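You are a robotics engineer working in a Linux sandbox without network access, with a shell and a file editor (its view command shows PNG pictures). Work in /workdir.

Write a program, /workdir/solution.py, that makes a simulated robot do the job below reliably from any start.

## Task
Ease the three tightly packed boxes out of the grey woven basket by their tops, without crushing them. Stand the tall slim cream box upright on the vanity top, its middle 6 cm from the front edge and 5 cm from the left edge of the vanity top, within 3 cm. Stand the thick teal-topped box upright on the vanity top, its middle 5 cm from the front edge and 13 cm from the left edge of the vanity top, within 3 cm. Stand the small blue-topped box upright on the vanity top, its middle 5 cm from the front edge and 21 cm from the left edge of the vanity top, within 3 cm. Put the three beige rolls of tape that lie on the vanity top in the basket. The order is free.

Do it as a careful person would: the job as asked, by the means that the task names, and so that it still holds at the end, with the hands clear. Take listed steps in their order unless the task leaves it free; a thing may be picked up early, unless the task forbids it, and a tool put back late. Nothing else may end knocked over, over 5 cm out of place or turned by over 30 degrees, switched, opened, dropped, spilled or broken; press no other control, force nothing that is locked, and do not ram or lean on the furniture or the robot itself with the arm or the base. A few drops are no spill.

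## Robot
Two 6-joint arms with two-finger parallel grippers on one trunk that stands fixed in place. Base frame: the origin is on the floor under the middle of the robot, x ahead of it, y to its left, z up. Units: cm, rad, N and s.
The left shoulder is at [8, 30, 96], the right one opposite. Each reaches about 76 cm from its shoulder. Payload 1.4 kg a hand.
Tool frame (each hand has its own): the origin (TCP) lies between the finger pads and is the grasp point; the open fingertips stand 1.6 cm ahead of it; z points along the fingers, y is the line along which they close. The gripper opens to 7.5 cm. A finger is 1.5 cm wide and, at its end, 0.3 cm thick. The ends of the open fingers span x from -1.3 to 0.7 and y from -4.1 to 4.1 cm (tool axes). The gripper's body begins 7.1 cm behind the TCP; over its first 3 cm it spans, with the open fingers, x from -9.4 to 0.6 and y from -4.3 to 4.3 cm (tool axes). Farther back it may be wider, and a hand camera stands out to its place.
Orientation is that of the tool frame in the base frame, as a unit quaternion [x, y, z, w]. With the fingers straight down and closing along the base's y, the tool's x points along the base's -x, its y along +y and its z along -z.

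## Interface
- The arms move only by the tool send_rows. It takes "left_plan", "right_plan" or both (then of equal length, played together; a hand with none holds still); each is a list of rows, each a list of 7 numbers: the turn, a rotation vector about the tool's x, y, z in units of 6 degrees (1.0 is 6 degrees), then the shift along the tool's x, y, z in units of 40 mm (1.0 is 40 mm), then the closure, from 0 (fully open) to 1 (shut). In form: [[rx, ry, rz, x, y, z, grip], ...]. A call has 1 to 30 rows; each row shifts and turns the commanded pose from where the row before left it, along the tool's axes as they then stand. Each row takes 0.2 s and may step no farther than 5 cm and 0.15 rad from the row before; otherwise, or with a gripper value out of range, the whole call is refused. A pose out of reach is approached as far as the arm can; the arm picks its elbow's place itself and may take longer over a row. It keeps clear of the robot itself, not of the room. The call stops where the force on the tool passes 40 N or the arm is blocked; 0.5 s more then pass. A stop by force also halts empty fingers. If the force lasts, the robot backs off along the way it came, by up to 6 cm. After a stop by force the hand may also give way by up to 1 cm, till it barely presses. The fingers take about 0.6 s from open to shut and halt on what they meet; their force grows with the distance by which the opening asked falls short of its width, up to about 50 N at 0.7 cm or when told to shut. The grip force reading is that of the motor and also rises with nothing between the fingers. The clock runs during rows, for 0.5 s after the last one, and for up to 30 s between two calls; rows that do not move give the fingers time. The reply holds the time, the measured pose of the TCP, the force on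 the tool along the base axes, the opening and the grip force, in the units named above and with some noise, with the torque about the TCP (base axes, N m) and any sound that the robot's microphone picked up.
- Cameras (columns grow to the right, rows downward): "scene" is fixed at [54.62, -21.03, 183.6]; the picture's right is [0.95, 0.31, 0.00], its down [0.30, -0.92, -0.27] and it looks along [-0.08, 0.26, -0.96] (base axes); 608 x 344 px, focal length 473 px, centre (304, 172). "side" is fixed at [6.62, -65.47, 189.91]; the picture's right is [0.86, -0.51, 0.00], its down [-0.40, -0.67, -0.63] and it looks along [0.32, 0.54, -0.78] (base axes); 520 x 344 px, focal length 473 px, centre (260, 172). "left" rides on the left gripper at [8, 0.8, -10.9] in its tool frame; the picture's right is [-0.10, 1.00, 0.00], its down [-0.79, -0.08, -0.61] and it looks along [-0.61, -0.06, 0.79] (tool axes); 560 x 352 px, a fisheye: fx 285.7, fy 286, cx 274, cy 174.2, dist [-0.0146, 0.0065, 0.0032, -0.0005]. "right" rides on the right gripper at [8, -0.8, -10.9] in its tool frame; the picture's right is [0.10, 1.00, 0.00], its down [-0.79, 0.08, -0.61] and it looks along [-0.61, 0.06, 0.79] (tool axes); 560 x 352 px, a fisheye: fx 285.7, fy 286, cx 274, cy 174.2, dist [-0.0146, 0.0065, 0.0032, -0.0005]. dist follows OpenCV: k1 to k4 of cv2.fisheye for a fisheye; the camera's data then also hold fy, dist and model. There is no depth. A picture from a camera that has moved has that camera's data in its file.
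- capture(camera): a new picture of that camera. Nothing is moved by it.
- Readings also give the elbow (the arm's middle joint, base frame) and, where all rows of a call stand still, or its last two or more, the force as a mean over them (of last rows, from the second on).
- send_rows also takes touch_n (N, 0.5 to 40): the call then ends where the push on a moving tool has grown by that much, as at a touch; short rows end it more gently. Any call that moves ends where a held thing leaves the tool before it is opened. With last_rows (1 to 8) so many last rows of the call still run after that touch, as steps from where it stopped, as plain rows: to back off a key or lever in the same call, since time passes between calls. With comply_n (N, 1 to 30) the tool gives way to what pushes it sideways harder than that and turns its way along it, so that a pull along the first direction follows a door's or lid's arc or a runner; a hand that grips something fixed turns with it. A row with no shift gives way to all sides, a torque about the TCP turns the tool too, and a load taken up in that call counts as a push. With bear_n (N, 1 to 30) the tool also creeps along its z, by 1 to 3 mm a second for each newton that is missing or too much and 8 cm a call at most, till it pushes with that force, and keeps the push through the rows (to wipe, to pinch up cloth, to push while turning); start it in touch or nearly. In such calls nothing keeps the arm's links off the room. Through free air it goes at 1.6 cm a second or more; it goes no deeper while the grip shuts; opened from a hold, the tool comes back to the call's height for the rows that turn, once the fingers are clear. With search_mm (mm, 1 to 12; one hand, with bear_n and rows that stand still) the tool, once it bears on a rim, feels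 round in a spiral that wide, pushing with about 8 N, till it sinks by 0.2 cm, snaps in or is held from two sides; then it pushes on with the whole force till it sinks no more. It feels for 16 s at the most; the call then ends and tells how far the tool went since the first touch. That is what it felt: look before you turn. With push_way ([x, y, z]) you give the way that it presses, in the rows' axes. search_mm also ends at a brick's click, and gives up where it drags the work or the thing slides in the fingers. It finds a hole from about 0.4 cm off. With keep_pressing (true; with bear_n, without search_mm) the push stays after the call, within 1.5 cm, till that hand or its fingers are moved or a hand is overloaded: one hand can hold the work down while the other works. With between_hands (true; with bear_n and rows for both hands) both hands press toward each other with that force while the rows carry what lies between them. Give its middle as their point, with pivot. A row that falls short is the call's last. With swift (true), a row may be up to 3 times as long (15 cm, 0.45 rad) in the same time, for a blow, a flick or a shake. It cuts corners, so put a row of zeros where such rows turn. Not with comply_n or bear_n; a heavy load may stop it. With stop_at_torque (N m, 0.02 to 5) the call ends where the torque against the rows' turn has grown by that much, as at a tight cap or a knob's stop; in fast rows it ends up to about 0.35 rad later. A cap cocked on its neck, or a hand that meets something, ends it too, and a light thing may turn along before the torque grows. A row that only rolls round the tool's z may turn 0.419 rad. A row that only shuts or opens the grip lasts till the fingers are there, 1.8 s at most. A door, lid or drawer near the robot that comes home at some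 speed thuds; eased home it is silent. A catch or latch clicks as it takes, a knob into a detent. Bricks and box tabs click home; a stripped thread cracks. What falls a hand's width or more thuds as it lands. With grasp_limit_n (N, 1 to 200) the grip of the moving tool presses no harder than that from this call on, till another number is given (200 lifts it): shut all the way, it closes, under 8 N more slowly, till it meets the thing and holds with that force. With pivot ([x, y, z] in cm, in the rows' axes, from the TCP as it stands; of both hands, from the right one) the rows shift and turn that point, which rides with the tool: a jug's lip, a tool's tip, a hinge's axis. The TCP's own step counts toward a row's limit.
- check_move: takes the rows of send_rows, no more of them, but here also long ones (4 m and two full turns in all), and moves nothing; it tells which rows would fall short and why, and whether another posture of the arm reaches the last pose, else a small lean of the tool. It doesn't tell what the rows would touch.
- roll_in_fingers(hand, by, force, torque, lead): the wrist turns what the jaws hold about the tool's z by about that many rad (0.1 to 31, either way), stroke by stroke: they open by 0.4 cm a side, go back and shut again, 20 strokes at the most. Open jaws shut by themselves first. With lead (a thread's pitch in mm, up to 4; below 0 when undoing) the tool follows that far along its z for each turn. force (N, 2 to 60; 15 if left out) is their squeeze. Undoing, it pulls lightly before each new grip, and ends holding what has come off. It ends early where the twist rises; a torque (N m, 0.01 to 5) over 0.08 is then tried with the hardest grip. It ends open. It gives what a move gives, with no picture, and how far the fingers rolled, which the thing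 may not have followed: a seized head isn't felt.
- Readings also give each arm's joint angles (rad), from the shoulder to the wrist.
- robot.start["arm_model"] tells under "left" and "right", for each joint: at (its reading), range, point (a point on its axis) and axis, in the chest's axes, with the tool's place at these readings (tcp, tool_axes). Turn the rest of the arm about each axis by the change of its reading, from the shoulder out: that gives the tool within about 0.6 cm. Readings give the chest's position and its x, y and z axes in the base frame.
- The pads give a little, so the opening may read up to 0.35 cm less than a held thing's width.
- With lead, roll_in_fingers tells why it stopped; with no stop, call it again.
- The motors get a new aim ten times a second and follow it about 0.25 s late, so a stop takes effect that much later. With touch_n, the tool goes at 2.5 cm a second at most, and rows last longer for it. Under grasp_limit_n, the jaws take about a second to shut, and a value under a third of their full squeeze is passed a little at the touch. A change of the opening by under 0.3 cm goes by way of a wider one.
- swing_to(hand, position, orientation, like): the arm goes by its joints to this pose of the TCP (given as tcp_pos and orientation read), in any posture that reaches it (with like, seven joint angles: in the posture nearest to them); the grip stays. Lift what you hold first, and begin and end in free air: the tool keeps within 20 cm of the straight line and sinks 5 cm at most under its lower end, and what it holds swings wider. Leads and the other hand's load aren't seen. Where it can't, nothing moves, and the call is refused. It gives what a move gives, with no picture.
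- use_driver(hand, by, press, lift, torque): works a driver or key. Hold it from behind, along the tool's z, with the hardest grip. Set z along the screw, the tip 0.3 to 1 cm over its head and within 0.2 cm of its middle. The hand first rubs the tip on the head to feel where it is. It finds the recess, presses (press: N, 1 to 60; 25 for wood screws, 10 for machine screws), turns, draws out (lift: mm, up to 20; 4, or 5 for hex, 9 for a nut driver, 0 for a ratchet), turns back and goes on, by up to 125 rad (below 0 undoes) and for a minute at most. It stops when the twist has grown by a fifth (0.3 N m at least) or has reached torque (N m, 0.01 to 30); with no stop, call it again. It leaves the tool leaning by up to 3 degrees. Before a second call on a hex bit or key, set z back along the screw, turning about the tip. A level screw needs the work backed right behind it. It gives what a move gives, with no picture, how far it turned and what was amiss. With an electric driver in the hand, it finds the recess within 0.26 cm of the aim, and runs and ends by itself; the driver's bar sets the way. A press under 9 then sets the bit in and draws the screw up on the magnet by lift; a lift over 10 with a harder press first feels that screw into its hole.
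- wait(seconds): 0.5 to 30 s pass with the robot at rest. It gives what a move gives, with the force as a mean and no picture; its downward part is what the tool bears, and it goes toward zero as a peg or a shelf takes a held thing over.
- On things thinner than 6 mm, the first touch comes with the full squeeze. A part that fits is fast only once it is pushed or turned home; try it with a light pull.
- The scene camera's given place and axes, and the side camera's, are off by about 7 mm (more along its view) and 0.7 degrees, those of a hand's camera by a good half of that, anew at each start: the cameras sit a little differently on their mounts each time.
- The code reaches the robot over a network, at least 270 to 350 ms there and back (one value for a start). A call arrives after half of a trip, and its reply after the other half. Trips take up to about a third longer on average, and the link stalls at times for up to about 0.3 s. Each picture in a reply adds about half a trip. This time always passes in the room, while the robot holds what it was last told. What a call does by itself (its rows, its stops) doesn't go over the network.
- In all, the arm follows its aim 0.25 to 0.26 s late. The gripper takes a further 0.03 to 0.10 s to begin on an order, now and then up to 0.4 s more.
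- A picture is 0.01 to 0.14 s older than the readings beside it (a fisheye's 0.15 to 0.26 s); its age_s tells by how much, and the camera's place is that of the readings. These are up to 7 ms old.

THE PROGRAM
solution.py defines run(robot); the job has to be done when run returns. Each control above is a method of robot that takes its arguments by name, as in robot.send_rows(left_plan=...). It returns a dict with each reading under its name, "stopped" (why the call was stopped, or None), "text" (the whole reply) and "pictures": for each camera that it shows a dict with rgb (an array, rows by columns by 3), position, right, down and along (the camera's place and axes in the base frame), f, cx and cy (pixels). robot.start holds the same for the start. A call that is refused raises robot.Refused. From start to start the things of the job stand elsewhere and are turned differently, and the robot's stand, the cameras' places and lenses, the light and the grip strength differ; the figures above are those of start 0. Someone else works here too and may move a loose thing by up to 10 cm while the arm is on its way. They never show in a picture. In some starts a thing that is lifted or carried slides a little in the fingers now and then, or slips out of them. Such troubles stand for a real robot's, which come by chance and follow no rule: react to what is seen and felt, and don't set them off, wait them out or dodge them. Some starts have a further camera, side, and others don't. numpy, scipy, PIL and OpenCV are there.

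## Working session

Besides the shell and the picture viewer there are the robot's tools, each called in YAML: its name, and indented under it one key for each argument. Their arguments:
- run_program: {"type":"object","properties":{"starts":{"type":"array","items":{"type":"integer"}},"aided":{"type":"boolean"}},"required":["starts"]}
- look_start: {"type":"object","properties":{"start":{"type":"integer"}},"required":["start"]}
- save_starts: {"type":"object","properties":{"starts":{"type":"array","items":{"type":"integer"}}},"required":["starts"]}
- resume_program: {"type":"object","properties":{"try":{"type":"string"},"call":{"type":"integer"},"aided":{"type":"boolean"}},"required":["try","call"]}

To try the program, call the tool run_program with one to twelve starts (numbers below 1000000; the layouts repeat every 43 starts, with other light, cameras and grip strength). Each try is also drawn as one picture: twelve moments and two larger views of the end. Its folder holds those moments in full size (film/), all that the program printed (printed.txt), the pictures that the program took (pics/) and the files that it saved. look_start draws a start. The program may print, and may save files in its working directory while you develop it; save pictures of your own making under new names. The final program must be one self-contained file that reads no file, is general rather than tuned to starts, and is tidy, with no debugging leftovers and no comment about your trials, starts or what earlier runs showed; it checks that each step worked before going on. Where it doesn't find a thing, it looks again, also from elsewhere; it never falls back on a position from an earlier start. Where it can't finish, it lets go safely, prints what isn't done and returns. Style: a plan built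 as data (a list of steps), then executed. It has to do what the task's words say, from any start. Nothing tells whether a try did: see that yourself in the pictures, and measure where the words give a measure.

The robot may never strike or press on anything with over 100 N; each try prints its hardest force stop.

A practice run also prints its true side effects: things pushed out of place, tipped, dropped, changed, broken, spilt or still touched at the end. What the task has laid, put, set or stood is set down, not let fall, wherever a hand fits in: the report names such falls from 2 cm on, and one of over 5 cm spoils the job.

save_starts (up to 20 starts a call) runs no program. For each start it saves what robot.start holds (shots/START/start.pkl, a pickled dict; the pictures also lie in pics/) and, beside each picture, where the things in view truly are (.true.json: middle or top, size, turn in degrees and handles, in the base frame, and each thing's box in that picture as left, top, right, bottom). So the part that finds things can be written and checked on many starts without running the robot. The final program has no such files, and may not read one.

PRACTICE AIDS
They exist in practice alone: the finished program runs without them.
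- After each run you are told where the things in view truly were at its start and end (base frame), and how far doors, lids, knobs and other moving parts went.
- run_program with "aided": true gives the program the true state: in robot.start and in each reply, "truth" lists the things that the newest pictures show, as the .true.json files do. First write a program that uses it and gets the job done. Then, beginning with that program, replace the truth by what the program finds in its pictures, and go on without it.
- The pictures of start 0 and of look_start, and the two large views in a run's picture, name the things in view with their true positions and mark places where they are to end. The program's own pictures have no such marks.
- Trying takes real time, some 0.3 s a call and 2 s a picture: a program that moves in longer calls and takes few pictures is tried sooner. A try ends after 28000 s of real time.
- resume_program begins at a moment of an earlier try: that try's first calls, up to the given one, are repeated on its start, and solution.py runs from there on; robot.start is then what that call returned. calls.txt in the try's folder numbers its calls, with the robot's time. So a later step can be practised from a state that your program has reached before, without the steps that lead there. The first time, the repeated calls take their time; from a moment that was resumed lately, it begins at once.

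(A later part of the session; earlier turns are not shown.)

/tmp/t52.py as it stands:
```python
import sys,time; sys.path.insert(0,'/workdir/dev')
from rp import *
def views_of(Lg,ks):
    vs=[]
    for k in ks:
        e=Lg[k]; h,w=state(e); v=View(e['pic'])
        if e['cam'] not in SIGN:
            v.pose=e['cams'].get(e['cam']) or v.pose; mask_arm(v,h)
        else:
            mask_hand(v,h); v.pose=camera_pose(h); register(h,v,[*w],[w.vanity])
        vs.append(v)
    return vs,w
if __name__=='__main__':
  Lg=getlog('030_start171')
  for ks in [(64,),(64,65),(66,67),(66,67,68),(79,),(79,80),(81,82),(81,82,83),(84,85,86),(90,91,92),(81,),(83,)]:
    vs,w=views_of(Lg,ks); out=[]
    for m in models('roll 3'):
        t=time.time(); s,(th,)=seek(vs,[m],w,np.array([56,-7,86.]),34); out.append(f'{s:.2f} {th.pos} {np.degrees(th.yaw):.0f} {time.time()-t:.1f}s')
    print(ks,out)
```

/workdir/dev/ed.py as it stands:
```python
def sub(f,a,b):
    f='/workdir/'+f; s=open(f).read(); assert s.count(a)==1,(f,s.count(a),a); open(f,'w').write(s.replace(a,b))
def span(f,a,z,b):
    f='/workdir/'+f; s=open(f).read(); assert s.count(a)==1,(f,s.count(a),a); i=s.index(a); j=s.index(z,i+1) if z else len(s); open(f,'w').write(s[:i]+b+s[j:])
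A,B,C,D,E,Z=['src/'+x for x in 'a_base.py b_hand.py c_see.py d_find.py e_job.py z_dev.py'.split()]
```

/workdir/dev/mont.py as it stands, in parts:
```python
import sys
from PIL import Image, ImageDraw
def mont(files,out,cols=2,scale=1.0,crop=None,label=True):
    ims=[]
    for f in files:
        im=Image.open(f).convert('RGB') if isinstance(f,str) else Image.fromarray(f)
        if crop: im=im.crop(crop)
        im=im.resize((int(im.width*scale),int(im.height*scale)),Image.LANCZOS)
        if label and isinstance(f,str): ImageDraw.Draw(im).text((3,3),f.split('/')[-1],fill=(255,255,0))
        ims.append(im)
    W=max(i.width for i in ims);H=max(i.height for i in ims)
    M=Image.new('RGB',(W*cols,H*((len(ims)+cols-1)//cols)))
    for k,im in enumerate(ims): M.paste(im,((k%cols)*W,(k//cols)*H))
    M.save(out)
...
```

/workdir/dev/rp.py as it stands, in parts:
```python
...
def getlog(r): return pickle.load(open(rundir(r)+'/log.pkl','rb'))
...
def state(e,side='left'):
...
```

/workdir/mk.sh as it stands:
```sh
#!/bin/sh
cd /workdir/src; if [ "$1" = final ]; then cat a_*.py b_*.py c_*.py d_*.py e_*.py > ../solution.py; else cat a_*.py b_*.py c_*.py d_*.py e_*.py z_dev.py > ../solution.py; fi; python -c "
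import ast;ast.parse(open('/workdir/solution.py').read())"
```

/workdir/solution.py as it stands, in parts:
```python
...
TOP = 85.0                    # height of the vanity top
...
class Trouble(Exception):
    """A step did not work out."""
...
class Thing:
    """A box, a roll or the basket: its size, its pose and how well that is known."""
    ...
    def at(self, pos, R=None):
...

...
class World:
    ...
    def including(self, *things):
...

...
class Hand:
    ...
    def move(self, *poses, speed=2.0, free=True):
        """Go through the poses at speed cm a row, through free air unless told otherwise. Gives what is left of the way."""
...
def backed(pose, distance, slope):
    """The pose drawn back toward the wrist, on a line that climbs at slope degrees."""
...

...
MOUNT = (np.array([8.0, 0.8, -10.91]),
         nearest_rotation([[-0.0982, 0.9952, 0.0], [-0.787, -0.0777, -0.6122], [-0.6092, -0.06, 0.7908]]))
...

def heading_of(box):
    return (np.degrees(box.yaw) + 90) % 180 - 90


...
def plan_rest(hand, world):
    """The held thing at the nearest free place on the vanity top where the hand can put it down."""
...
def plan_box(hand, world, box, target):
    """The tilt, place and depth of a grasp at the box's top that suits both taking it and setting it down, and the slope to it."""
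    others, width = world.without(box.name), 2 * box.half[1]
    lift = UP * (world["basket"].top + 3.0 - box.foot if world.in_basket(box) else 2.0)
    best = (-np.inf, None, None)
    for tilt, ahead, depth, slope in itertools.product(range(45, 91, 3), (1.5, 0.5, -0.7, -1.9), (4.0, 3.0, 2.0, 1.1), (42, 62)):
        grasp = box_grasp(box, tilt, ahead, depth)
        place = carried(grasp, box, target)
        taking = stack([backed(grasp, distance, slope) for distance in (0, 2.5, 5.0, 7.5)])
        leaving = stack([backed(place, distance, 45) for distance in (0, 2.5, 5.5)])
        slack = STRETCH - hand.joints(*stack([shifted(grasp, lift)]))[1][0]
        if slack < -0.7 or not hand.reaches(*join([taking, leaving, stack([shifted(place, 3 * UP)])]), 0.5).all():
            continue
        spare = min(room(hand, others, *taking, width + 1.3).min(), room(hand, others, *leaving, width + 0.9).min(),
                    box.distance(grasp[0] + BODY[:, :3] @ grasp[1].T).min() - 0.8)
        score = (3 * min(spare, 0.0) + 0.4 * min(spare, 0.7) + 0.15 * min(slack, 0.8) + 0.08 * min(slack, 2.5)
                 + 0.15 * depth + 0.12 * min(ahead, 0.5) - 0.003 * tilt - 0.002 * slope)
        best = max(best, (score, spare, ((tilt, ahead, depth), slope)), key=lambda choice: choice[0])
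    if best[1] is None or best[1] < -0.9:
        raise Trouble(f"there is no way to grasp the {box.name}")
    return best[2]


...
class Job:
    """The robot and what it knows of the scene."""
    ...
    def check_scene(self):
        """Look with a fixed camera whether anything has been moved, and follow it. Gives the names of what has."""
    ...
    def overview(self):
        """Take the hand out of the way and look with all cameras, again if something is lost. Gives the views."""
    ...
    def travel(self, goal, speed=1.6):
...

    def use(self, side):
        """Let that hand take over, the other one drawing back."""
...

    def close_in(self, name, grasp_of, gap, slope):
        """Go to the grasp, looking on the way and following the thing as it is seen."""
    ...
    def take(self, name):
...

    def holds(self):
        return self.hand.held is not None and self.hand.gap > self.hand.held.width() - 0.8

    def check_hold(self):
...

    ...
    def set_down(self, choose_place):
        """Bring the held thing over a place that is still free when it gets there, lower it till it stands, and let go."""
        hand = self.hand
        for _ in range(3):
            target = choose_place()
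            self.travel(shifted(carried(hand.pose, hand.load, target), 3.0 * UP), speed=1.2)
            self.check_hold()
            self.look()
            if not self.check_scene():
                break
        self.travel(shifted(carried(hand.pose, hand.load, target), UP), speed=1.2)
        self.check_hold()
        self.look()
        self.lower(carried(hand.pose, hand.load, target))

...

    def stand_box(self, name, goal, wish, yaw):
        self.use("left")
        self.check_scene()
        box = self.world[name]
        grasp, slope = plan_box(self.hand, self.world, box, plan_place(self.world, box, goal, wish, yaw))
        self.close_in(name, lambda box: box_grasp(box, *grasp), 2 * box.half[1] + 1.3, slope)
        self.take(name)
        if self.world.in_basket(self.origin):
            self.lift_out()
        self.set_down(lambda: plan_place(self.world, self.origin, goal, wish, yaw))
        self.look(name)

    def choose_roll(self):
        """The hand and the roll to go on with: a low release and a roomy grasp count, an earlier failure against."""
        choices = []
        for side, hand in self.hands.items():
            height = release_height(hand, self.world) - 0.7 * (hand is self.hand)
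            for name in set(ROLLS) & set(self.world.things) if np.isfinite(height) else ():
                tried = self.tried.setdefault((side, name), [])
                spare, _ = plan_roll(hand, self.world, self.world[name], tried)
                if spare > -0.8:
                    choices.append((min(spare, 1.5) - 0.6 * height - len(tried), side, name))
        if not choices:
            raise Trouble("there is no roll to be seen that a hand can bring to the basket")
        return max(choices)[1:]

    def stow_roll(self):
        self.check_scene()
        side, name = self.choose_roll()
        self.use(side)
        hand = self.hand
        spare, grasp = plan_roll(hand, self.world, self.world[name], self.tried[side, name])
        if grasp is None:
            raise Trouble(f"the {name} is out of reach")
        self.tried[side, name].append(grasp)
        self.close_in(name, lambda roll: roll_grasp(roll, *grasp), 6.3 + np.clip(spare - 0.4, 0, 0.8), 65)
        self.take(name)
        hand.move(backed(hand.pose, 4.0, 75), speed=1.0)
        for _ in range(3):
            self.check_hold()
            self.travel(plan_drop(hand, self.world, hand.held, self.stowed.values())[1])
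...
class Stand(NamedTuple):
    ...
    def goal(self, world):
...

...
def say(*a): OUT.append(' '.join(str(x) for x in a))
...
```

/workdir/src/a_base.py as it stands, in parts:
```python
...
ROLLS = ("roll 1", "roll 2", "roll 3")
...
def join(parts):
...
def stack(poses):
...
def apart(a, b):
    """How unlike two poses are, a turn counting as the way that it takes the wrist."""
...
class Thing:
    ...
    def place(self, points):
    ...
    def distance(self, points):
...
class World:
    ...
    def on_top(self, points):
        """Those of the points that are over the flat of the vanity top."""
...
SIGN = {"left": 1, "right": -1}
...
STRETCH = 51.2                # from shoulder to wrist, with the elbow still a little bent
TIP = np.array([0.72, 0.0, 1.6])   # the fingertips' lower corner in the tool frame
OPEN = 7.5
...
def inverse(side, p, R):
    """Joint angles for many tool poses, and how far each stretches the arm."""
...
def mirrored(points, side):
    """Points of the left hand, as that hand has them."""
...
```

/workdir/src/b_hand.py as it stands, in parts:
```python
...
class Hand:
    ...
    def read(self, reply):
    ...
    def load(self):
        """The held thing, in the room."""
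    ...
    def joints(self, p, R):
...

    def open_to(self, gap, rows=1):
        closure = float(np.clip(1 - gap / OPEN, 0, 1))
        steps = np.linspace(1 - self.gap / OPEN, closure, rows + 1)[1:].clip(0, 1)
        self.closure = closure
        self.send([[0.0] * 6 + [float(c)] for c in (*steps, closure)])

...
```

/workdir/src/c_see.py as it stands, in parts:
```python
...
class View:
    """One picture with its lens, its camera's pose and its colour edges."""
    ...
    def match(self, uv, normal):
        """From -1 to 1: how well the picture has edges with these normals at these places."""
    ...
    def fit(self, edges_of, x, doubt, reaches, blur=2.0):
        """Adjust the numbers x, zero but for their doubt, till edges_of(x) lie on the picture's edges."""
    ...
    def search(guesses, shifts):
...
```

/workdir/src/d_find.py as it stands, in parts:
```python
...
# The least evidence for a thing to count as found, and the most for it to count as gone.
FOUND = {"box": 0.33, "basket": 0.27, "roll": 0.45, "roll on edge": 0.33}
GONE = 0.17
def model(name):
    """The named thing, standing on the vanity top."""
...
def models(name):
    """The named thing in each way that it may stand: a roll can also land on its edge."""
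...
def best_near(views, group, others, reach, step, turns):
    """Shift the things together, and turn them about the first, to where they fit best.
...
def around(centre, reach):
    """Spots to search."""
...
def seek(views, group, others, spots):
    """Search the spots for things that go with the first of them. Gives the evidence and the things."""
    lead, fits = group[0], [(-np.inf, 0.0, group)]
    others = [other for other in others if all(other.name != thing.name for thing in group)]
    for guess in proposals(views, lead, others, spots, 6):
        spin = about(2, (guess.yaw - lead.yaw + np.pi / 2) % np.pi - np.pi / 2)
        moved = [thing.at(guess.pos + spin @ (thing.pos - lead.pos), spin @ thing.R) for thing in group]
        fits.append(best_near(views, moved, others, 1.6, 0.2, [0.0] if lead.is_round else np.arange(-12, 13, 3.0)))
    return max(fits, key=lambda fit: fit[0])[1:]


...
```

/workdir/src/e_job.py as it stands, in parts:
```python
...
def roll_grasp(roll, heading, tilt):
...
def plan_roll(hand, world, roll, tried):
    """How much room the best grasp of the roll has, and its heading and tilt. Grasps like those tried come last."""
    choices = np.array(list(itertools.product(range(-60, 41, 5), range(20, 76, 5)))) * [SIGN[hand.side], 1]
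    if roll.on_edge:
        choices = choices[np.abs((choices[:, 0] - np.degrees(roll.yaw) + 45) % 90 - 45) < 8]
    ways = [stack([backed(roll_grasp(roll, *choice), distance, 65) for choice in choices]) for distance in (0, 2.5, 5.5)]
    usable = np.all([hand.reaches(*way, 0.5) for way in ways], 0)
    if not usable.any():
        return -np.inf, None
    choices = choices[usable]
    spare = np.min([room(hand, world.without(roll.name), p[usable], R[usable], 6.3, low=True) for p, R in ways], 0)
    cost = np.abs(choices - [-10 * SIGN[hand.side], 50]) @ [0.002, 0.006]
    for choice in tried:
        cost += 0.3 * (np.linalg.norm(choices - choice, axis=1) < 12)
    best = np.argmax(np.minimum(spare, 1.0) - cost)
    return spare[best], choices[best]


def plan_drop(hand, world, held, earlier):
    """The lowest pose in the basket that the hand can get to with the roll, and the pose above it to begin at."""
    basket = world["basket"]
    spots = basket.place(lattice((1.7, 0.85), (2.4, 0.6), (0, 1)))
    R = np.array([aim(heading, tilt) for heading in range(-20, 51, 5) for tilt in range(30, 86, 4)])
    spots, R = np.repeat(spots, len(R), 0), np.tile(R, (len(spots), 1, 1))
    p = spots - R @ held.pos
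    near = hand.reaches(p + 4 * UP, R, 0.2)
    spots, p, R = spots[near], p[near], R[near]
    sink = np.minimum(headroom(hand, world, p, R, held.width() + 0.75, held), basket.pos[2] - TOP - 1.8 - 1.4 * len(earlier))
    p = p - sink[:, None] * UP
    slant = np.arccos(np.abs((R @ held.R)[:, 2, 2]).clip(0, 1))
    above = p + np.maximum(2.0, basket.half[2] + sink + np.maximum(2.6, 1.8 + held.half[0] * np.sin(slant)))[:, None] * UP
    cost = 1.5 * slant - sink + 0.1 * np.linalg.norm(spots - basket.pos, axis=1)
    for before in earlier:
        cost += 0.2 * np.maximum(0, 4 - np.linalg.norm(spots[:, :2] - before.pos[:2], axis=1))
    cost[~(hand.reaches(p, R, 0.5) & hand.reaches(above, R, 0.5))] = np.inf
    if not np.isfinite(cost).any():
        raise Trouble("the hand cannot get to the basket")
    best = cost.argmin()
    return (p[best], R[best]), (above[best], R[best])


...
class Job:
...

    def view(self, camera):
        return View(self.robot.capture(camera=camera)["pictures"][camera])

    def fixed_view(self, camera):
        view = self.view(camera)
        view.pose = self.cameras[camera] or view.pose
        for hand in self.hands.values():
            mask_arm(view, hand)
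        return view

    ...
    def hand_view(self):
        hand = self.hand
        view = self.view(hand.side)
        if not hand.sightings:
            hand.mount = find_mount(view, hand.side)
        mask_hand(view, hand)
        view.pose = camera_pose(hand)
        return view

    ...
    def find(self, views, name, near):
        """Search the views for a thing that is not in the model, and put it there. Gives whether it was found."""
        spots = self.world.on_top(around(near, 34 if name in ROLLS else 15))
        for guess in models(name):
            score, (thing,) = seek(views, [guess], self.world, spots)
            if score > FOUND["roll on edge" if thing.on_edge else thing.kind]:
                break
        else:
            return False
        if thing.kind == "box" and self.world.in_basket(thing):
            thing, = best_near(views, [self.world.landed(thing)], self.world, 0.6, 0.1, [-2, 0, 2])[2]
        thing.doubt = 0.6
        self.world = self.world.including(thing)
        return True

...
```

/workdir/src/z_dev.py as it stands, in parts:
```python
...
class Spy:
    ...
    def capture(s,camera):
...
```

```bash
cd /workdir && cat > /tmp/e7.py <<'EOF'
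import sys; sys.path.insert(0,'/workdir/dev')
from ed import *
sub(D,'''"roll on edge": 0.33}''','''"roll on edge": 0.38}''')
sub(D,'''        fits.append(best_near(views, moved, others, 1.6, 0.2, [0.0] if lead.is_round else np.arange(-12, 13, 3.0)))
''','''        fit = best_near(views, moved, others, 1.6, 0.2, [0.0] if lead.is_round else np.arange(-12, 13, 3.0))
        skin = fit[2][0].place(lead.skin())
        if not lead.on_edge or all(other.distance(skin).min() > -0.4 for other in others):
            fits.append(fit)
''')
sub(E,'''        for guess in models(name):''','''        for guess in models(name) if name in self.world.lost else [model(name)]:''')
sub(E,'''    cost = np.abs(choices - [-10 * SIGN[hand.side], 50]) @ [0.002, 0.006]
''','''    cost = np.abs(choices - [-10 * SIGN[hand.side], 50]) @ [0.002, 0.006]
    cost += 0.6 * np.maximum(hand.joints(*ways[0])[1][usable] - STEADY, 0)
''')
sub(A,'''TIP = np.array''','''STEADY = 48.5                 # up to this stretch the arm makes small moves well
TIP = np.array''')
EOF
python /tmp/e7.py && ./mk.sh && cat > /tmp/t58.py <<'EOF'
import sys,time; sys.path.insert(0,'/workdir/dev'); sys.path.insert(0,'/tmp')
from rp import *
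from t52 import views_of
Lg=getlog('033_start207')
vs,w=views_of(Lg,(56,57,58))
s,(th,)=seek(vs,[models('roll 9')[1]],w,w.on_top(around(w['basket'].pos,34))); print(s,th.pos)
Lg=getlog('030_start171')
vs,w=views_of(Lg,(66,67,68))
s,(th,)=seek(vs,[models('roll 9')[1]],w,w.on_top(around(w['basket'].pos,34))); print(s,th.pos)
for r in ('033_start190','033_start178','033_start184','033_start202'):
    Lg=getlog(r); e=[e for e in Lg if e['step']==('stow_roll',)][0]; h,w=state(e)
    for n in ROLLS:
        out=[]
        for st in (99,48.5):
            S.STEADY=st; sp,g=plan_roll(h,w,w[n],[]); out.append((round(float(sp),2),g,h.joints(*stack([roll_grasp(w[n],*g)]))[1].round(1)))
        print(r,h.side,n,out)
EOF
python /tmp/t58.py; awk '/== stow_roll/{n++} n==1' runs/033_start207/log.txt | grep beige; grep -h -A0 "beige" runs/033*/log.txt | tr -d '\n' | tr -s ' '
```

```text
-0.0015377455748985325 [49.71 -5.33 87.58]
0.4962383787828913 [55.53 -6.1  87.58]
033_start190 left roll 1 [(0.47, array([20, 60]), array([47.7])), (0.47, array([20, 60]), array([47.7]))]
033_start190 left roll 2 [(1.03, array([-35,  40]), array([49.2])), (0.94, array([-40,  45]), array([47.2]))]
033_start190 left roll 3 [(0.77, array([-15,  75]), array([33.8])), (0.77, array([-15,  75]), array([33.8]))]
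033_start178 left roll 1 [(0.58, array([-60,  50]), array([50.6])), (0.21, array([-55,  55]), array([48.1]))]
033_start178 left roll 2 [(-0.1, array([-25,  75]), array([37.6])), (-0.1, array([-25,  75]), array([37.6]))]
033_start178 left roll 3 [(0.44, array([15, 65]), array([49.6])), (0.27, array([15, 70]), array([48.4]))]
033_start184 left roll 1 [(0.13, array([ 5, 70]), array([49.8])), (0.01, array([ 0, 70]), array([48.8]))]
033_start184 left roll 2 [(1.34, array([-10,  50]), array([50.])), (1.36, array([-10,  55]), array([48.2]))]
033_start184 left roll 3 [(1.23, array([-10,  65]), array([50.2])), (1.07, array([-15,  70]), array([48.]))]
033_start202 left roll 1 [(0.53, array([25, 60]), array([49.2])), (0.48, array([20, 60]), array([48.]))]
033_start202 left roll 2 [(-0.15, array([-25,  75]), array([34.3])), (-0.15, array([-25,  75]), array([34.3]))]
033_start202 left roll 3 [(0.84, array([-60,  45]), array([49.5])), (0.57, array([-60,  50]), array([47.7]))]
 beige 0.0 beige 8.9 beige 0.2-- beige 6.3 beige 22.6 beige 3.3-- beige 6.3 beige 26.8 beige 3.3-- beige 0.0 beige 11.3 beige 5.0-- beige 0.0 beige 9.7 beige 6.1-- beige 7.8 beige 19.2 beige 17.6-- beige 0.0 beige 14.8 beige 1.2-- beige 0.0 beige 17.5 beige 4.1-- beige 0.0 beige 19.8 beige 4.6-- beige 0.0 beige 9.8 beige 8.8-- beige 0.0 beige 11.4 beige 11.0-- beige 0.0 beige 19.7 beige 15.1-- beige 0.0 beige 15.0 beige 7.9-- beige 0.0 beige 19.3 beige 13.6-- beige 1.8 beige 21.2 beige 21.3-- beige 0.0 beige 6.9 beige 3.4-- beige 0.0 beige 11.1 beige 7.7-- beige 3.9 beige 17.1 beige 14.0-- beige 0.0 beige 21.7 beige 17.6-- beige 0.0 beige 23.1 beige 21.5-- beige 0.0 beige 10.9 beige 2.7-- beige 0.0 beige 21.1 beige 5.8-- beige 0.0 beige 28.5 beige 5.5
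```

```bash
cd /workdir && python - <<'EOF'
import re,glob,numpy as np
for r in sorted(glob.glob('runs/033_*')):
    L=open(r+'/log.txt').read().split('\n'); sh=np.array(re.search(r'survey shift \[(.*?)\]',' '.join(L)).group(1).split(),float)
    cur=None; offs=[]; bad=[]
    for l in L:
        if l.startswith('== stand_box') or l.startswith('== stow'): cur=l.split()[2]
        m=re.match(r'    load (\S+) depth (\S+) tilt (\S+) off\[(.*?)\]',l)
        if m:
            o=np.array(m.group(4).split(),float); offs.append(o)
            if float(m.group(1))<0.35 or abs(o).max()>0.9: bad.append(f'{cur}:{m.group(1)} d{m.group(2)} t{m.group(3)} {o}')
    print(r[5:],len(offs),np.abs(offs).max(0),bad)
EOF
./lg2 033 4 | cut -c1-140
```

```text
033_start168 24 [1.6 0.6 2.9] ['t174:0.64 d2.3 t-19 [ 0.7 -0.   1.3]', 't287:0.00 d1.4 t-9 [-1.6  0.6 -2.9]']
033_start178 24 [0.5 0.5 0.4] []
033_start184 25 [0.5 0.4 0.3] ['t231:0.00 d2.1 t-17 [ 0.1 -0.1 -0.2]']
033_start190 24 [0.4 0.4 0.4] ['t215:0.00 d1.4 t0 [ 0.1 -0.4 -0.4]']
033_start196 26 [0.7 0.4 0.4] []
033_start202 24 [0.4 0.5 0.4] []
033_start207 24 [0.3 0.3 0.2] []
033_start211 24 [0.5 0.5 0.7] []
## /workdir/runs/033_start168 survey shift [-0.6 -0.5 0.0] F,L off [-0.1 0.0] ['scene', 'side'] [] end t 347.0
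## /workdir/runs/033_start178 survey shift [-1.1 2.2 0.0] F,L off [0.1 0.2] ['scene', 'side'] [] 6 end t 324.4
## /workdir/runs/033_start184 survey shift [-0.6 1.0 0.0] F,L off [0.1 0.2] ['scene', 'side'] [] 6 end t 338.6
## /workdir/runs/033_start190 survey shift [0.5 1.6 0.0] F,L off [0.0 0.3] ['scene', 'side'] [] 7s end t 375.0
   TROUBLE in plan_drop the hand cannot get to the basket
   STOP 206.4 stopped in row 1 (left hand): the force on the tool passed its limit at 40 N (the readings are from after the stop); the
   TROUBLE in move a move was stopped: stopped in row 1 (left hand): the force on the tool passed its limit at 40 N (the readings are from a
   TROUBLE in close_in a move was stopped: stopped in row 1 (left hand): the force on the tool passed its limit at 40 N (the readings are fr
## /workdir/runs/033_start196 survey shift [1.0 -0.3 0.0] F,L off [-0.3 0.0] ['scene', 'side'] []  end t 370.6
    GONE basket #60 2
    seek basket 0.14 [59.4 -0.1 89.4] 1
    seek basket 0.14 [57.4 -0.3 89.4] -3
    seek basket 0.39 [68.0 -1.5 89.4] -3
## /workdir/runs/033_start202 survey shift [1.7 0.1 0.0] F,L off [0.2 0.1] ['scene', 'side'] [] 6s end t 356.2
   TROUBLE in plan_drop the hand cannot get to the basket
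   TROUBLE in plan_drop the hand cannot get to the basket
   TROUBLE in plan_drop the hand cannot get to the basket
## /workdir/runs/033_start207 survey shift [-0.6 0.1 0.0] F,L off [-0.2 -0.2] ['scene', 'side'] [] end t 433.8
   TROUBLE in stow_roll the roll 2 does not show in the basket
== recover t240
   TROUBLE in stow_roll there is no roll to be seen that a hand can bring to the basket
== recover t361
## /workdir/runs/033_start211 survey shift [-0.1 -0.4 0.0] F,L off [-0.3 0.1] ['scene', 'side'] [] end t 330.1
```

```bash
cd /workdir && grep -B4 -A5 -E "off\[0.7 -0.0 1.3|off\[-1.6 0.6 -2.9" runs/033_start168/log.txt | cut -c1-150; echo; grep -B8 -A14 "GONE basket" runs/033_start196/log.txt | cut -c1-150
```

```text
  look#52 t198 at [53.3 -7.7 86.9] err [-1.8 -1.2 1.2] [-0.8 -3.9 -3.4]  bt:0.42 r1:0.52 r2:0.48 r3:0.48 be:0.68
  take roll 3 gap 4.88
  plan_drop left [0.0 -1.6 94.6] az 25 tilt 70
      ~roll [67.4, 11.2, 95.7] 19
    load 0.64 depth 2.3 tilt -19 off[0.7 -0.0 1.3] 0.1s
  look#53 t212 at [66.1 9.8 97.7] err [-2.8 -1.2 1.9] [3.3 -4.1 -2.1]  bt:0.31 tl:0.61 be:0.73
  look#54 fixed  r1:0.57 cm:0.74 tl:0.74
  plan_drop left [-2.5 -2.0 94.9] az 20 tilt 62
    move [63.6 10.0 97.3] left [-0.07 0.17 -1.25] gap 4.88 {'speed': 1.0}
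== overview t223
--
  look#76 t305 at [59.1 2.1 86.9] err [-1.9 -1.1 1.6] [0.3 -4.0 -2.6]  bt:0.61 r2:0.46 be:0.63
  take roll 2 gap 5.11
  plan_drop left [1.1 -0.4 94.6] az 30 tilt 74
      ~roll [69.5, 12.3, 98.1] 14
    load 0.00 depth 1.4 tilt -9 off[-1.6 0.6 -2.9] 0.0s
  look#77 t317 at [66.7 12.0 96.4] err [-2.5 -1.1 2.0] [2.6 -4.4 -2.3]  bt:0.00 be:0.00
      ~roll [68.9, 12.6, 96.6] 12
  look#78 fixed  cm:0.73 tl:0.69
  plan_drop left [1.0 -1.5 94.6] az 25 tilt 74
    move [66.9 10.6 97.6] left [0.30 -0.22 1.52] gap 5.11 {'speed': 1.0}

      ~roll [67.7, -1.3, 95.3] 10
    load 0.70 depth 1.6 tilt -6 off[-0.1 -0.4 0.4] 0.1s
  look#57 t233 at [68.4 -2.1 96.5] err [1.1 -0.6 -1.8] [-0.9 4.4 -2.7]  bt:0.52 cm:0.49 tl:0.77 be:0.59
  look#58 fixed  bt:0.14 cm:0.68 tl:0.75 be:0.66
  plan_drop right [-0.3 -1.5 93.9] az 45 tilt 58
    move [67.7 -2.9 97.7] left [-0.10 -0.25 -1.51] gap 4.78 {'speed': 1.0}
== overview t247
      ~roll [67.3, -2.0, 86.2] 0
    GONE basket #60 2
    seek basket 0.14 [59.4 -0.1 89.4] 1
    seek basket 0.14 [57.4 -0.3 89.4] -3
  look#60 fixed  cm:0.68 tl:0.76 be:0.65
  look#60 fixed  r1:0.70 r3:0.69 cm:0.54
    route slow 1.8s 2
  look#61 t258 at [41.7 -10.8 107.0] err [1.1 -1.3 -0.8] [-2.4 3.0 -1.7]  r1:0.59 r3:0.64 cm:0.75 tl:0.72 be:0.73
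    seek basket 0.39 [68.0 -1.5 89.4] -3
  look#63 fixed  r1:0.70 r3:0.56 cm:0.69 tl:0.75 be:0.62 bt:0.39
  look#63 fixed  r1:0.73 r3:0.70 cm:0.67 tl:0.69 be:0.68 bt:0.49
    beige 0.0
    beige 15.0
    beige 7.9
== stow_roll t258
  look#64 fixed  r1:0.70 r3:0.58 cm:0.69 tl:0.76 be:0.62 bt:0.38
--
  plan_drop right [0.3 -0.0 93.9] az 50 tilt 66
      ~roll [68.7, -0.3, 96.3] 1
    load 0.70 depth 1.2 tilt -1 off[-0.7 -0.0 -0.2] 0.1s
  look#81 t338 at [68.9 -1.7 97.2] err [1.5 -0.9 -1.7] [-0.7 4.5 -2.5]  tl:0.80 be:0.44 bt:0.62
  look#82 fixed  cm:0.69 tl:0.76 be:0.64 bt:0.16
  plan_drop right [0.3 -0.8 93.7] az 50 tilt 62
== overview t352
      ~roll [67.2, -1.0, 89.4] 0
    GONE basket #84 2
    seek basket 0.15 [58.8 -0.4 89.4] 5
    seek basket 0.17 [58.8 -0.4 89.4] 3
  look#84 fixed  cm:0.69 tl:0.76 be:0.64
  look#84 fixed  cm:0.69
  look#85 t363 at [41.7 -10.8 106.9] err [1.1 -1.3 -0.8] [-2.4 3.0 -1.8]  cm:0.76 tl:0.74 be:0.73
    seek basket 0.35 [67.8 -1.4 89.4] -3
  look#87 fixed  cm:0.69 tl:0.76 be:0.63 bt:0.39
  look#87 fixed  cm:0.68 tl:0.70 be:0.67 bt:0.51
    beige 1.8
    beige 21.2
    beige 21.3
== overview t363
  look#89 fixed  cm:0.69 tl:0.76 be:0.62 bt:0.38
  look#89 fixed  cm:0.67 tl:0.70 be:0.68 bt:0.50
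```

```bash
cd /workdir && cat > /tmp/t59.py <<'EOF'
import sys; sys.path.insert(0,'/workdir/dev')
from rp import *
D=[]
for r in sorted(glob.glob('/workdir/runs/03[03]_start*')):
    Lg=pickle.load(open(r+'/log.pkl','rb')); out=[]
    for k,e in enumerate(Lg):
        if e['cam'] in SIGN:
            p,R=e['hand']['reading']; c=p+R@mirrored(np.array([8,.8,-10.9]),e['cam'])
            out.append((k,(np.array(e['pic']['position'])-c)@R,inverse(e['cam'],p[None],R[None])[1][0],e['cam'],e['step'],bool(e['hand']['held'])))
    for k,d,st,cam,step,held in out:
        d=d-np.median([o[1] for o in out if o[3]==cam],0); D.append((np.linalg.norm(d),st))
        if np.linalg.norm(d)>0.25: print(r[-12:],k,cam,d,round(st,1),step,held)
D=np.array(D); print(len(D),np.percentile(D[:,0],[50,90,95,99,100]))
EOF
python /tmp/t59.py | tail -50
```

```text
030_start140 75 left [-0.39 -0.25 -0.1 ] 50.9 ('use', 'left') True
030_start157 32 left [-0.54 -0.09 -0.06] 51.1 ('use', 'left') True
030_start157 75 right [0.48 0.13 0.06] 50.4 ('use', 'right') True
030_start157 87 right [-0.34 -0.02  0.03] 51.0 ('use', 'right') True
030_start170 54 right [0.24 0.01 0.14] 50.7 ('use', 'right') True
033_start168 77 left [ 1.33 -0.1   0.55] 51.4 ('use', 'left') True
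033_start190 55 left [-0.3  -0.02 -0.02] 51.0 ('use', 'left') False
033_start211 76 left [-0.22 -0.19  0.11] 50.9 ('use', 'left') True
1108 [0.04 0.08 0.12 0.23 1.45]
```

```bash
cd /workdir && cat > /tmp/e8.py <<'EOF'
import sys; sys.path.insert(0,'/workdir/dev')
from ed import *
sub(E,'''    def view(self, camera):
        return View(self.robot.capture(camera=camera)["pictures"][camera])

    def fixed_view(self, camera):
        view = self.view(camera)
''','''    def fixed_view(self, camera):
        view = View(self.robot.capture(camera=camera)["pictures"][camera])
''')
sub(E,'''        view = self.view(hand.side)
''','''        view = View(hand.still_picture())
''')
sub(B,'''    def open_to(self, gap, rows=1):''','''    def still_picture(self):
        """A picture of the hand's camera, once the arm has come to rest."""
        for _ in range(4):
            before, reply = self.reading, self.robot.capture(camera=self.side)
            self.read(reply)
            if apart(before, self.reading) < 0.3:
                break
        return reply["pictures"][self.side]

    def open_to(self, gap, rows=1):''')
sub(E,'''    cost = 1.5 * slant - sink + 0.1 * np.linalg.norm(spots - basket.pos, axis=1)
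''','''    stretch = np.maximum(hand.joints(p, R)[1], hand.joints(above, R)[1])
    cost = 1.5 * slant - sink + 0.1 * np.linalg.norm(spots - basket.pos, axis=1) + KS * np.maximum(stretch - STEADY, 0)
''')
EOF
python /tmp/e8.py && ./mk.sh && cat > /tmp/t60.py <<'EOF'
import sys,time; sys.path.insert(0,'/workdir/dev'); sys.path.insert(0,'/tmp')
from rp import *
for r in sorted(glob.glob('/workdir/runs/033_start*'))+['030_start171','030_start157','030_start140']:
    Lg=getlog(r.split('/')[-1]); es=[e for e in Lg if e['hand']['held'] and e['hand']['held']['kind']=='roll' and e['cam'] in SIGN]
    for e in es[:1]:
        h,w=state(e); out=[]
        for ks in (0,0.2,0.4,0.8):
            S.KS=ks; (p,R),(a,_)=plan_drop(h,w,h.held,[]); c=p+R@h.held.pos
            out.append('z%.1f st%.1f/%.1f sl%.0f'%(c[2],h.joints(p[None],R[None])[1][0],h.joints(a[None],R[None])[1][0],np.degrees(np.arccos(abs((R@h.held.R)[2,2])))))
        print(r[-8:],h.side[0],' | '.join(out))
EOF
python /tmp/t60.py
```

```text
start168 l z94.0 st49.8/50.5 sl16 | z94.0 st49.1/49.8 sl16 | z94.4 st47.9/48.5 sl20 | z94.4 st47.9/48.5 sl20
start178 l z94.4 st49.5/50.1 sl24 | z94.4 st49.5/50.1 sl24 | z94.4 st49.5/50.1 sl24 | z94.8 st48.6/49.0 sl28
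start184 l z94.8 st49.5/50.0 sl28 | z94.8 st49.5/50.0 sl28 | z94.8 st49.5/50.0 sl28 | z94.8 st49.5/50.0 sl28
start190 l z94.3 st49.8/50.4 sl1 | z94.3 st47.4/48.0 sl5 | z94.3 st47.4/48.0 sl5 | z94.3 st47.4/48.0 sl5
start196 r z92.5 st49.4/50.6 sl12 | z92.8 st47.3/48.4 sl12 | z92.8 st47.3/48.4 sl12 | z92.8 st47.3/48.4 sl12
start202 l z94.4 st49.5/50.1 sl29 | z94.4 st49.5/50.1 sl29 | z94.7 st47.9/48.5 sl29 | z94.7 st47.9/48.5 sl29
start207 r z92.9 st49.4/50.6 sl4 | z92.9 st49.4/50.6 sl4 | z93.2 st47.5/48.5 sl12 | z93.2 st47.5/48.5 sl12
start211 l z93.6 st49.2/50.1 sl16 | z93.6 st49.2/50.1 sl16 | z93.8 st47.7/48.5 sl16 | z93.8 st47.7/48.5 sl16
start171 r z93.4 st49.8/50.6 sl16 | z93.4 st49.8/50.6 sl16 | z93.8 st47.8/48.5 sl20 | z93.8 st47.8/48.5 sl20
start157 r z93.1 st49.2/50.1 sl16 | z93.2 st48.5/49.4 sl16 | z93.4 st47.6/48.4 sl20 | z93.4 st47.6/48.4 sl20
start140 l z92.7 st48.1/49.4 sl8 | z92.7 st48.1/49.4 sl8 | z92.7 st48.1/49.4 sl8 | z92.9 st47.5/48.7 sl12
```

```bash
cd /workdir && sed -i 's/ + KS \* np.maximum(stretch/ + 0.5 * np.maximum(stretch/' src/e_job.py && ./mk.sh && for d in runs/0[123]*_start*; do [ -f $d/log.txt ] || continue; n=$(grep -c "== stow_roll" $d/log.txt); awk -v d="${d#runs/}" '/== stand_box/{s=$3} /== stow_roll/{s="roll"} /  take /{k++} /held thing left|slipped out|slid down/{ if(!(k in seen)){seen[k]=1; o=o" "s"#"k":"(($0~/slid down/)?"slid":"out")} } END{if(o!="")print d,o}' $d/log.txt; done; ls -d runs/0[123]*_start* | wc -l; for d in runs/0[123]*_start*; do [ -f $d/log.txt ] && grep -q "== stow_roll" $d/log.txt && echo ${d##*start}; done | sort -un | wc -l
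```

```text
013_start12  teal#2:out
021_start12  teal#2:out
023_start102  teal#2:slid
023_start104  cream#1:out
025_start101  blue#3:out blue#5:out
025_start108  cream#1:slid
028_start108  cream#1:out
030_start146  cream#1:slid blue#4:slid
030_start147  teal#2:slid
030_start153  roll#6:out
030_start171  roll#5:out
76
41
```

```bash
cd /workdir && grep -E "~blue|~basket|take blue|held thing left|== (stand|recover)|seek blue" runs/025_start101/log.txt | awk '/stand_box blue/{f=1} f' | cut -c1-110 | uniq | head -40; echo; grep -E "~cream|take cream|STOP|== (stand|recover)" runs/028_start108/log.txt | cut -c1-90 | head -14; grep -B3 -A8 "STOP" runs/030_start153/log.txt | grep -v look | cut -c1-100
```

```text
== stand_box blue t126
  take blue gap 2.34
   STOP 149.3 stopped in row 7 (left hand): the held thing left the tool; the commanded pose is now the measur
   TROUBLE in move a move was stopped: stopped in row 7 (left hand): the held thing left the tool; the command
   TROUBLE in stand_box a move was stopped: stopped in row 7 (left hand): the held thing left the tool; the co
== recover t149
      ~blue [72.4, -0.4, 90.3] 2.0 0
    seek blue 0.71 [72.5 -0.4 89.9] 6
== stand_box blue t159
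  take blue gap 2.3
      ~blue [72.3, -0.3, 97.0] 4.0 0
      ~blue [72.4, -0.2, 99.0] 5.0 0
      ~blue [72.4, -0.3, 99.3] 5.0 0
== recover t202
      ~blue [72.5, -0.4, 91.2] 5.0 6
      ~blue [73.1, -0.5, 90.3] 2.0 0
== stand_box blue t243
  take blue gap 2.32
   STOP 278.3 stopped in row 7 (left hand): the held thing left the tool; the commanded pose is now the measur
   TROUBLE in move a move was stopped: stopped in row 7 (left hand): the held thing left the tool; the command
   TROUBLE in stand_box a move was stopped: stopped in row 7 (left hand): the held thing left the tool; the co
== recover t278
      ~blue [70.3, 0.0, 90.3] 6.0 0
    seek blue 0.58 [70.6 0.1 89.9] 6
== stand_box blue t288
  take blue gap 2.3
      ~blue [70.4, 0.1, 95.9] 8.0 0
      ~blue [70.3, 0.1, 101.7] 8.0 0
      ~blue [62.0, 0.4, 103.2] 8.0 0
      ~blue [61.3, 0.4, 92.1] 1.0 1
      ~blue [61.5, 0.3, 90.6] 0.0 3
      ~blue [61.8, 0.3, 90.2] 1.0 6
      ~blue [62.1, 0.2, 89.9] -1.0 0
      ~blue [62.1, 0.4, 89.9] -2.0 3
      ~blue [62.1, 0.3, 89.9] -2.0 1

== stand_box cream t13
  take cream gap 2.92
   STOP 40.8 stopped in row 7 (left hand): the held thing left the tool; the commanded pos
== recover t41
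      ~cream [61.9, 6.5, 94.5] -1.0 0
== stand_box cream t52
  take cream gap 2.95
      ~cream [61.9, 6.5, 99.6] -2.0 1
      ~cream [61.8, 6.6, 104.3] -2.0 0
      ~cream [61.6, 6.7, 107.5] -2.0 0
      ~cream [51.1, 5.7, 107.8] -2.0 0
      ~cream [51.9, 20.9, 97.0] 11.0 4
      ~cream [52.4, 21.1, 95.1] 12.0 5
      ~cream [52.5, 20.8, 94.3] 12.0 3
  take roll 1 gap 4.78
   STOP 341.3 stopped in row 5 (right hand): the held thing left the tool; the commanded pose is now
   TROUBLE in move a move was stopped: stopped in row 5 (right hand): the held thing left the tool; 
   TROUBLE in stow_roll a move was stopped: stopped in row 5 (right hand): the held thing left the t
== recover t341
== overview t344
      ~roll [59.8, -11.9, 85.8] 0
    seek roll 1 0.59 [60.4 -11.4 85.8] 0
```

```bash
cd /workdir && cat > /tmp/e9.py <<'EOF'
import sys; sys.path.insert(0,'/workdir/dev')
from ed import *
sub(E,'''    def stand_box(self, name, goal, wish, yaw):
        self.use("left")
        self.check_scene()
        box = self.world[name]
''','''    def clear_place(self, box, spot):
        """Move aside any roll that has come to lie where the box is to stand."""
        place = Thing("place", "box", 2 * box.half, [*spot, TOP + box.half[2]])
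        for roll in self.world:
            if roll.kind == "roll" and place.distance(roll.pos) < roll.half[0]:
                self.take_roll(roll.name)
                self.set_down(lambda: plan_rest(self.hand, self.world.including(place)))

    def stand_box(self, name, goal, wish, yaw):
        self.use("left")
        self.check_scene()
        self.clear_place(self.world[name], wish)
        box = self.world[name]
''')
span(E,'''    def stow_roll(self):''','''        for _ in range(3):
            self.check_hold()
            self.travel(plan_drop''','''    def stow_roll(self):
        self.check_scene()
        side, name = self.choose_roll()
        self.use(side)
        self.take_roll(name)
        hand = self.hand
''')
sub(E,'''    def holds(self):''','''    def take_roll(self, name):
        hand = self.hand
        tried = self.tried.setdefault((hand.side, name), [])
        spare, grasp = plan_roll(hand, self.world, self.world[name], tried)
        if spare < CRAMPED:
            raise Trouble(f"there is no way to grasp the {name}")
        tried.append(grasp)
        self.close_in(name, lambda roll: roll_grasp(roll, *grasp), 6.3 + np.clip(spare - 0.4, 0, 0.8), 65)
        self.take(name)
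        hand.move(backed(hand.pose, 4.0, 75), speed=1.0)

    def holds(self):''')
sub(E,'''                tried = self.tried.setdefault((side, name), [])''','''                tried = self.tried.get((side, name), [])''')
sub(E,'''                if spare > -0.8:''','''                if spare > CRAMPED + 0.1:''')
sub(E,'''best[1] < -0.9:''','''best[1] < CRAMPED:''')
sub(E,'''def heading_of(box):''','''CRAMPED = -0.9   # a grasp with less room than this is not tried


def heading_of(box):''')
EOF
python /tmp/e9.py && ./mk.sh && cat >> solution.py <<'EOF'
_sb=Job.stand_box; _once=[]
def stand_box(j,name,goal,wish,yaw):
    if name=={0:'teal',1:'blue'}[int(j.world.front>55)] and not _once:
        _once.append(1)
        r=max((t for t in j.world if t.kind=='roll'),key=lambda t:t.pos[1]-2*t.pos[0])
        j.take_roll(r.name); target=r.at([goal[0]-1,goal[1]-(0 if name=='teal' else 1.5),r.pos[2]])
        j.set_down(lambda:target); j.tried={}; j.overview(); say('PROBE DONE')
    return _sb(j,name,goal,wish,yaw)
Job.stand_box=stand_box
EOF
```

```text
(no output)
```

run_program:
  starts: [168,190]
  aided: true

```text
start 168: the program ran to its end; ended at 13 s after 6 calls; force stops 0; side effects: none; picture: runs/034_start168/film.png
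truly, at the start (base frame, cm): scent refill box middle [67.2, 11.2, 94.5], turned 0.0 degrees; vanity top left end top [66.0, 18.5, 85.0], turned -90.0 degrees; cotton buds box middle [67.2, 15.6, 92.8], turned 0.0 degrees; gauze box middle [67.2, 8.3, 90.3], turned 0.0 degrees; plaster tape roll middle [60.5, 2.5, 85.8], turned -90.0 degrees; woven basket middle [67.2, 12.5, 89.4], turned -90.0 degrees; plaster tape roll middle [54.7, 1.5, 85.8], turned -90.0 degrees; plaster tape roll middle [54.6, -7.4, 85.8], turned -162.0 degrees; hand cream sachet middle [65.0, -55.0, 85.2], turned -90.0 degrees; squeezed toothpaste tube middle [56.9, -64.0, 85.9], turned -90.0 degrees; hand brush middle [45.2, 58.2, 74.8], turned -90.0 degrees; candle glass middle [59.8, 45.8, 111.7], turned -90.0 degrees; room spray bottle middle [60.4, 33.3, 117.9], turned -160.0 degrees; dustpan middle [48.2, 58.2, 73.6], turned -90.0 degrees; squeezed toothpaste tube cap middle [63.8, -64.0, 86.7], turned -90.0 degrees; first aid tin middle [56.2, 56.8, 111.1], turned -90.0 degrees
truly, at the end (base frame, cm): scent refill box middle [67.2, 11.2, 94.5], turned 0.0 degrees; vanity top left end top [66.0, 18.5, 85.0], turned -90.0 degrees; cotton buds box middle [67.2, 15.6, 92.8], turned 0.0 degrees; gauze box middle [67.2, 8.3, 90.3], turned 0.0 degrees; plaster tape roll middle [60.5, 2.5, 85.8], turned -90.0 degrees; woven basket middle [67.2, 12.5, 89.4], turned -90.0 degrees; plaster tape roll middle [54.7, 1.5, 85.8], turned -90.0 degrees; plaster tape roll middle [54.6, -7.4, 85.8], turned -162.0 degrees; room spray bottle middle [60.4, 33.3, 117.9], turned -160.0 degrees; spray trigger middle [59.5, 35.8, 123.8], turned to -0.0 degrees (shut 0.0, open 22.0); squeezed toothpaste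 tube middle [56.9, -64.0, 85.9], turned -90.0 degrees; hand cream sachet middle [65.0, -55.0, 85.2], turned -90.0 degrees; candle glass middle [59.8, 45.8, 111.7], turned -90.0 degrees; squeezed toothpaste tube cap middle [63.8, -64.0, 86.7], turned -90.0 degrees
truly, parts that move: spray trigger turns from 0 (shut) to 22 (open) degrees: -0 at the start, -0 to -0 on the way, -0 at the end
Traceback (most recent call last):
  File "solution.py", line 1908, in run
    try: _run(spy)
         ~~~~^^^^^
  File "solution.py", line 1778, in run
    job.survey()
    ~~~~~~~~~~^^
  File "solution.py", line 1833, in g
    try: r=f(self,*a,**k)
           ~^^^^^^^^^^^^^
  File "solution.py", line 1384, in survey
    views = [self.take_bearings(basket, things)]
             ~~~~~~~~~~~~~~~~~~^^^^^^^^^^^^^^^^
  File "solution.py", line 1361, in take_bearings
    view = self.hand_view()
  File "solution.py", line 1318, in hand_view
    view = View(hand.still_picture())
                ~~~~~~~~~~~~~~~~~~^^
  File "solution.py", line 435, in still_picture
    self.read(reply)
    ~~~~~~~~~^^^^^^^
  File "solution.py", line 351, in read
    self.reading = (np.array(reply[self.side + "_tcp_pos"], float),
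                             ~~~~~^^^^^^^^^^^^^^^^^^^^^^^^
KeyError: 'left_tcp_pos'

start 190: the program ran to its end; ended at 13 s after 6 calls; force stops 0; side effects: none; picture: runs/034_start190/film.png
truly, at the start (base frame, cm): scent refill box middle [72.2, 12.7, 94.5], turned 0.0 degrees; vanity top left end top [71.0, 18.5, 85.0], turned -90.0 degrees; cotton buds box middle [72.2, 17.1, 92.8], turned 0.0 degrees; gauze box middle [72.2, 9.8, 90.3], turned 0.0 degrees; plaster tape roll middle [65.5, 4.0, 85.8], turned -90.0 degrees; woven basket middle [72.2, 14.0, 89.4], turned -90.0 degrees; plaster tape roll middle [59.7, 3.0, 85.8], turned -90.0 degrees; plaster tape roll middle [60.9, -3.9, 85.8], turned -1.0 degrees; hand cream sachet middle [70.0, -55.0, 85.2], turned -90.0 degrees; hand brush middle [50.2, 58.2, 74.8], turned -90.0 degrees; squeezed toothpaste tube middle [61.9, -64.0, 85.9], turned -90.0 degrees; dustpan middle [53.2, 58.2, 73.6], turned -90.0 degrees; candle glass middle [64.8, 45.8, 111.7], turned -90.0 degrees; room spray bottle middle [65.4, 33.3, 117.9], turned -160.0 degrees
truly, at the end (base frame, cm): scent refill box middle [72.2, 12.7, 94.5], turned 0.0 degrees; vanity top left end top [71.0, 18.5, 85.0], turned -90.0 degrees; cotton buds box middle [72.2, 17.1, 92.8], turned 0.0 degrees; gauze box middle [72.2, 9.8, 90.3], turned 0.0 degrees; plaster tape roll middle [65.5, 4.0, 85.8], turned -90.0 degrees; woven basket middle [72.2, 14.0, 89.4], turned -90.0 degrees; plaster tape roll middle [59.7, 3.0, 85.8], turned -90.0 degrees; plaster tape roll middle [60.9, -3.9, 85.8], turned -1.0 degrees; room spray bottle middle [65.4, 33.3, 117.9], turned -160.0 degrees; spray trigger middle [64.5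, 35.8, 123.8], turned to -0.0 degrees (shut 0.0, open 22.0); candle glass middle [64.8, 45.8, 111.7], turned -90.0 degrees; squeezed toothpaste tube middle [61.9, -64.0, 85.9], turned -90.0 degrees
truly, parts that move: spray trigger turns from 0 (shut) to 22 (open) degrees: -0 at the start, -0 to -0 on the way, -0 at the end
Traceback (most recent call last):
  File "solution.py", line 1908, in run
    try: _run(spy)
         ~~~~^^^^^
  File "solution.py", line 1778, in run
    job.survey()
    ~~~~~~~~~~^^
  File "solution.py", line 1833, in g
    try: r=f(self,*a,**k)
           ~^^^^^^^^^^^^^
  File "solution.py", line 1384, in survey
    views = [self.take_bearings(basket, things)]
             ~~~~~~~~~~~~~~~~~~^^^^^^^^^^^^^^^^
  File "solution.py", line 1361, in take_bearings
    view = self.hand_view()
  File "solution.py", line 1318, in hand_view
    view = View(hand.still_picture())
                ~~~~~~~~~~~~~~~~~~^^
  File "solution.py", line 435, in still_picture
    self.read(reply)
    ~~~~~~~~~^^^^^^^
  File "solution.py", line 351, in read
    self.reading = (np.array(reply[self.side + "_tcp_pos"], float),
                             ~~~~~^^^^^^^^^^^^^^^^^^^^^^^^
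KeyError: 'left_tcp_pos'
```

```bash
cd /workdir && cat > /tmp/t61.py <<'EOF'
import sys; sys.path.insert(0,'/workdir/dev')
from rp import *
for r in sorted(glob.glob('/workdir/runs/033_start*'))[:6]:
    Lg=pickle.load(open(r+'/log.pkl','rb'))
    for side in SIGN:
        d=[(np.array(e['pic']['position'])-e['hand']['reading'][0])@e['hand']['reading'][1]-mirrored(MOUNT[0],side) for e in Lg if e['cam']==side]
        if d: print(r[-8:],side,np.median(d,0),np.percentile(np.linalg.norm(d,axis=1),[50,95]))
EOF
tail -9 solution.py > /tmp/probe.py; head -2 /tmp/probe.py; python /tmp/t61.py; cat > /tmp/e10.py <<'EOF'
import sys; sys.path.insert(0,'/workdir/dev')
from ed import *
span(B,'''        for _ in range(4):
            before, reply = self.reading''','''
    def open_to''','''        for _ in range(4):
            picture, (p, R) = self.robot.capture(camera=self.side)["pictures"][self.side], self.reading
            if np.linalg.norm(p + R @ mirrored(MOUNT[0], self.side) - picture["position"]) < 0.3:
                break
            self.read(self.robot.wait(seconds=0.5))
        return picture
''')
EOF
python /tmp/e10.py && ./mk.sh && cat /tmp/probe.py >> solution.py
```

```text
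_sb=Job.stand_box; _once=[]
def stand_box(j,name,goal,wish,yaw):
start168 left [ 0.   -0.06  0.02] [0.07 0.11]
start178 left [ 0.03 -0.11 -0.06] [0.14 0.2 ]
start184 left [ 0.04  0.01 -0.08] [0.1  0.16]
start190 left [ 0.04 -0.09 -0.06] [0.13 0.19]
start196 left [ 0.02 -0.09 -0.01] [0.1  0.16]
start196 right [-0.    0.03 -0.05] [0.08 0.15]
start202 left [ 0.03 -0.07 -0.06] [0.1  0.17]
```

```bash
cd /workdir && sed -i 's/picture\["position"\]) < 0.3:/picture["position"]) < 0.4:/' src/b_hand.py && ./mk.sh && cat /tmp/probe.py >> solution.py
```

```text
(no output)
```

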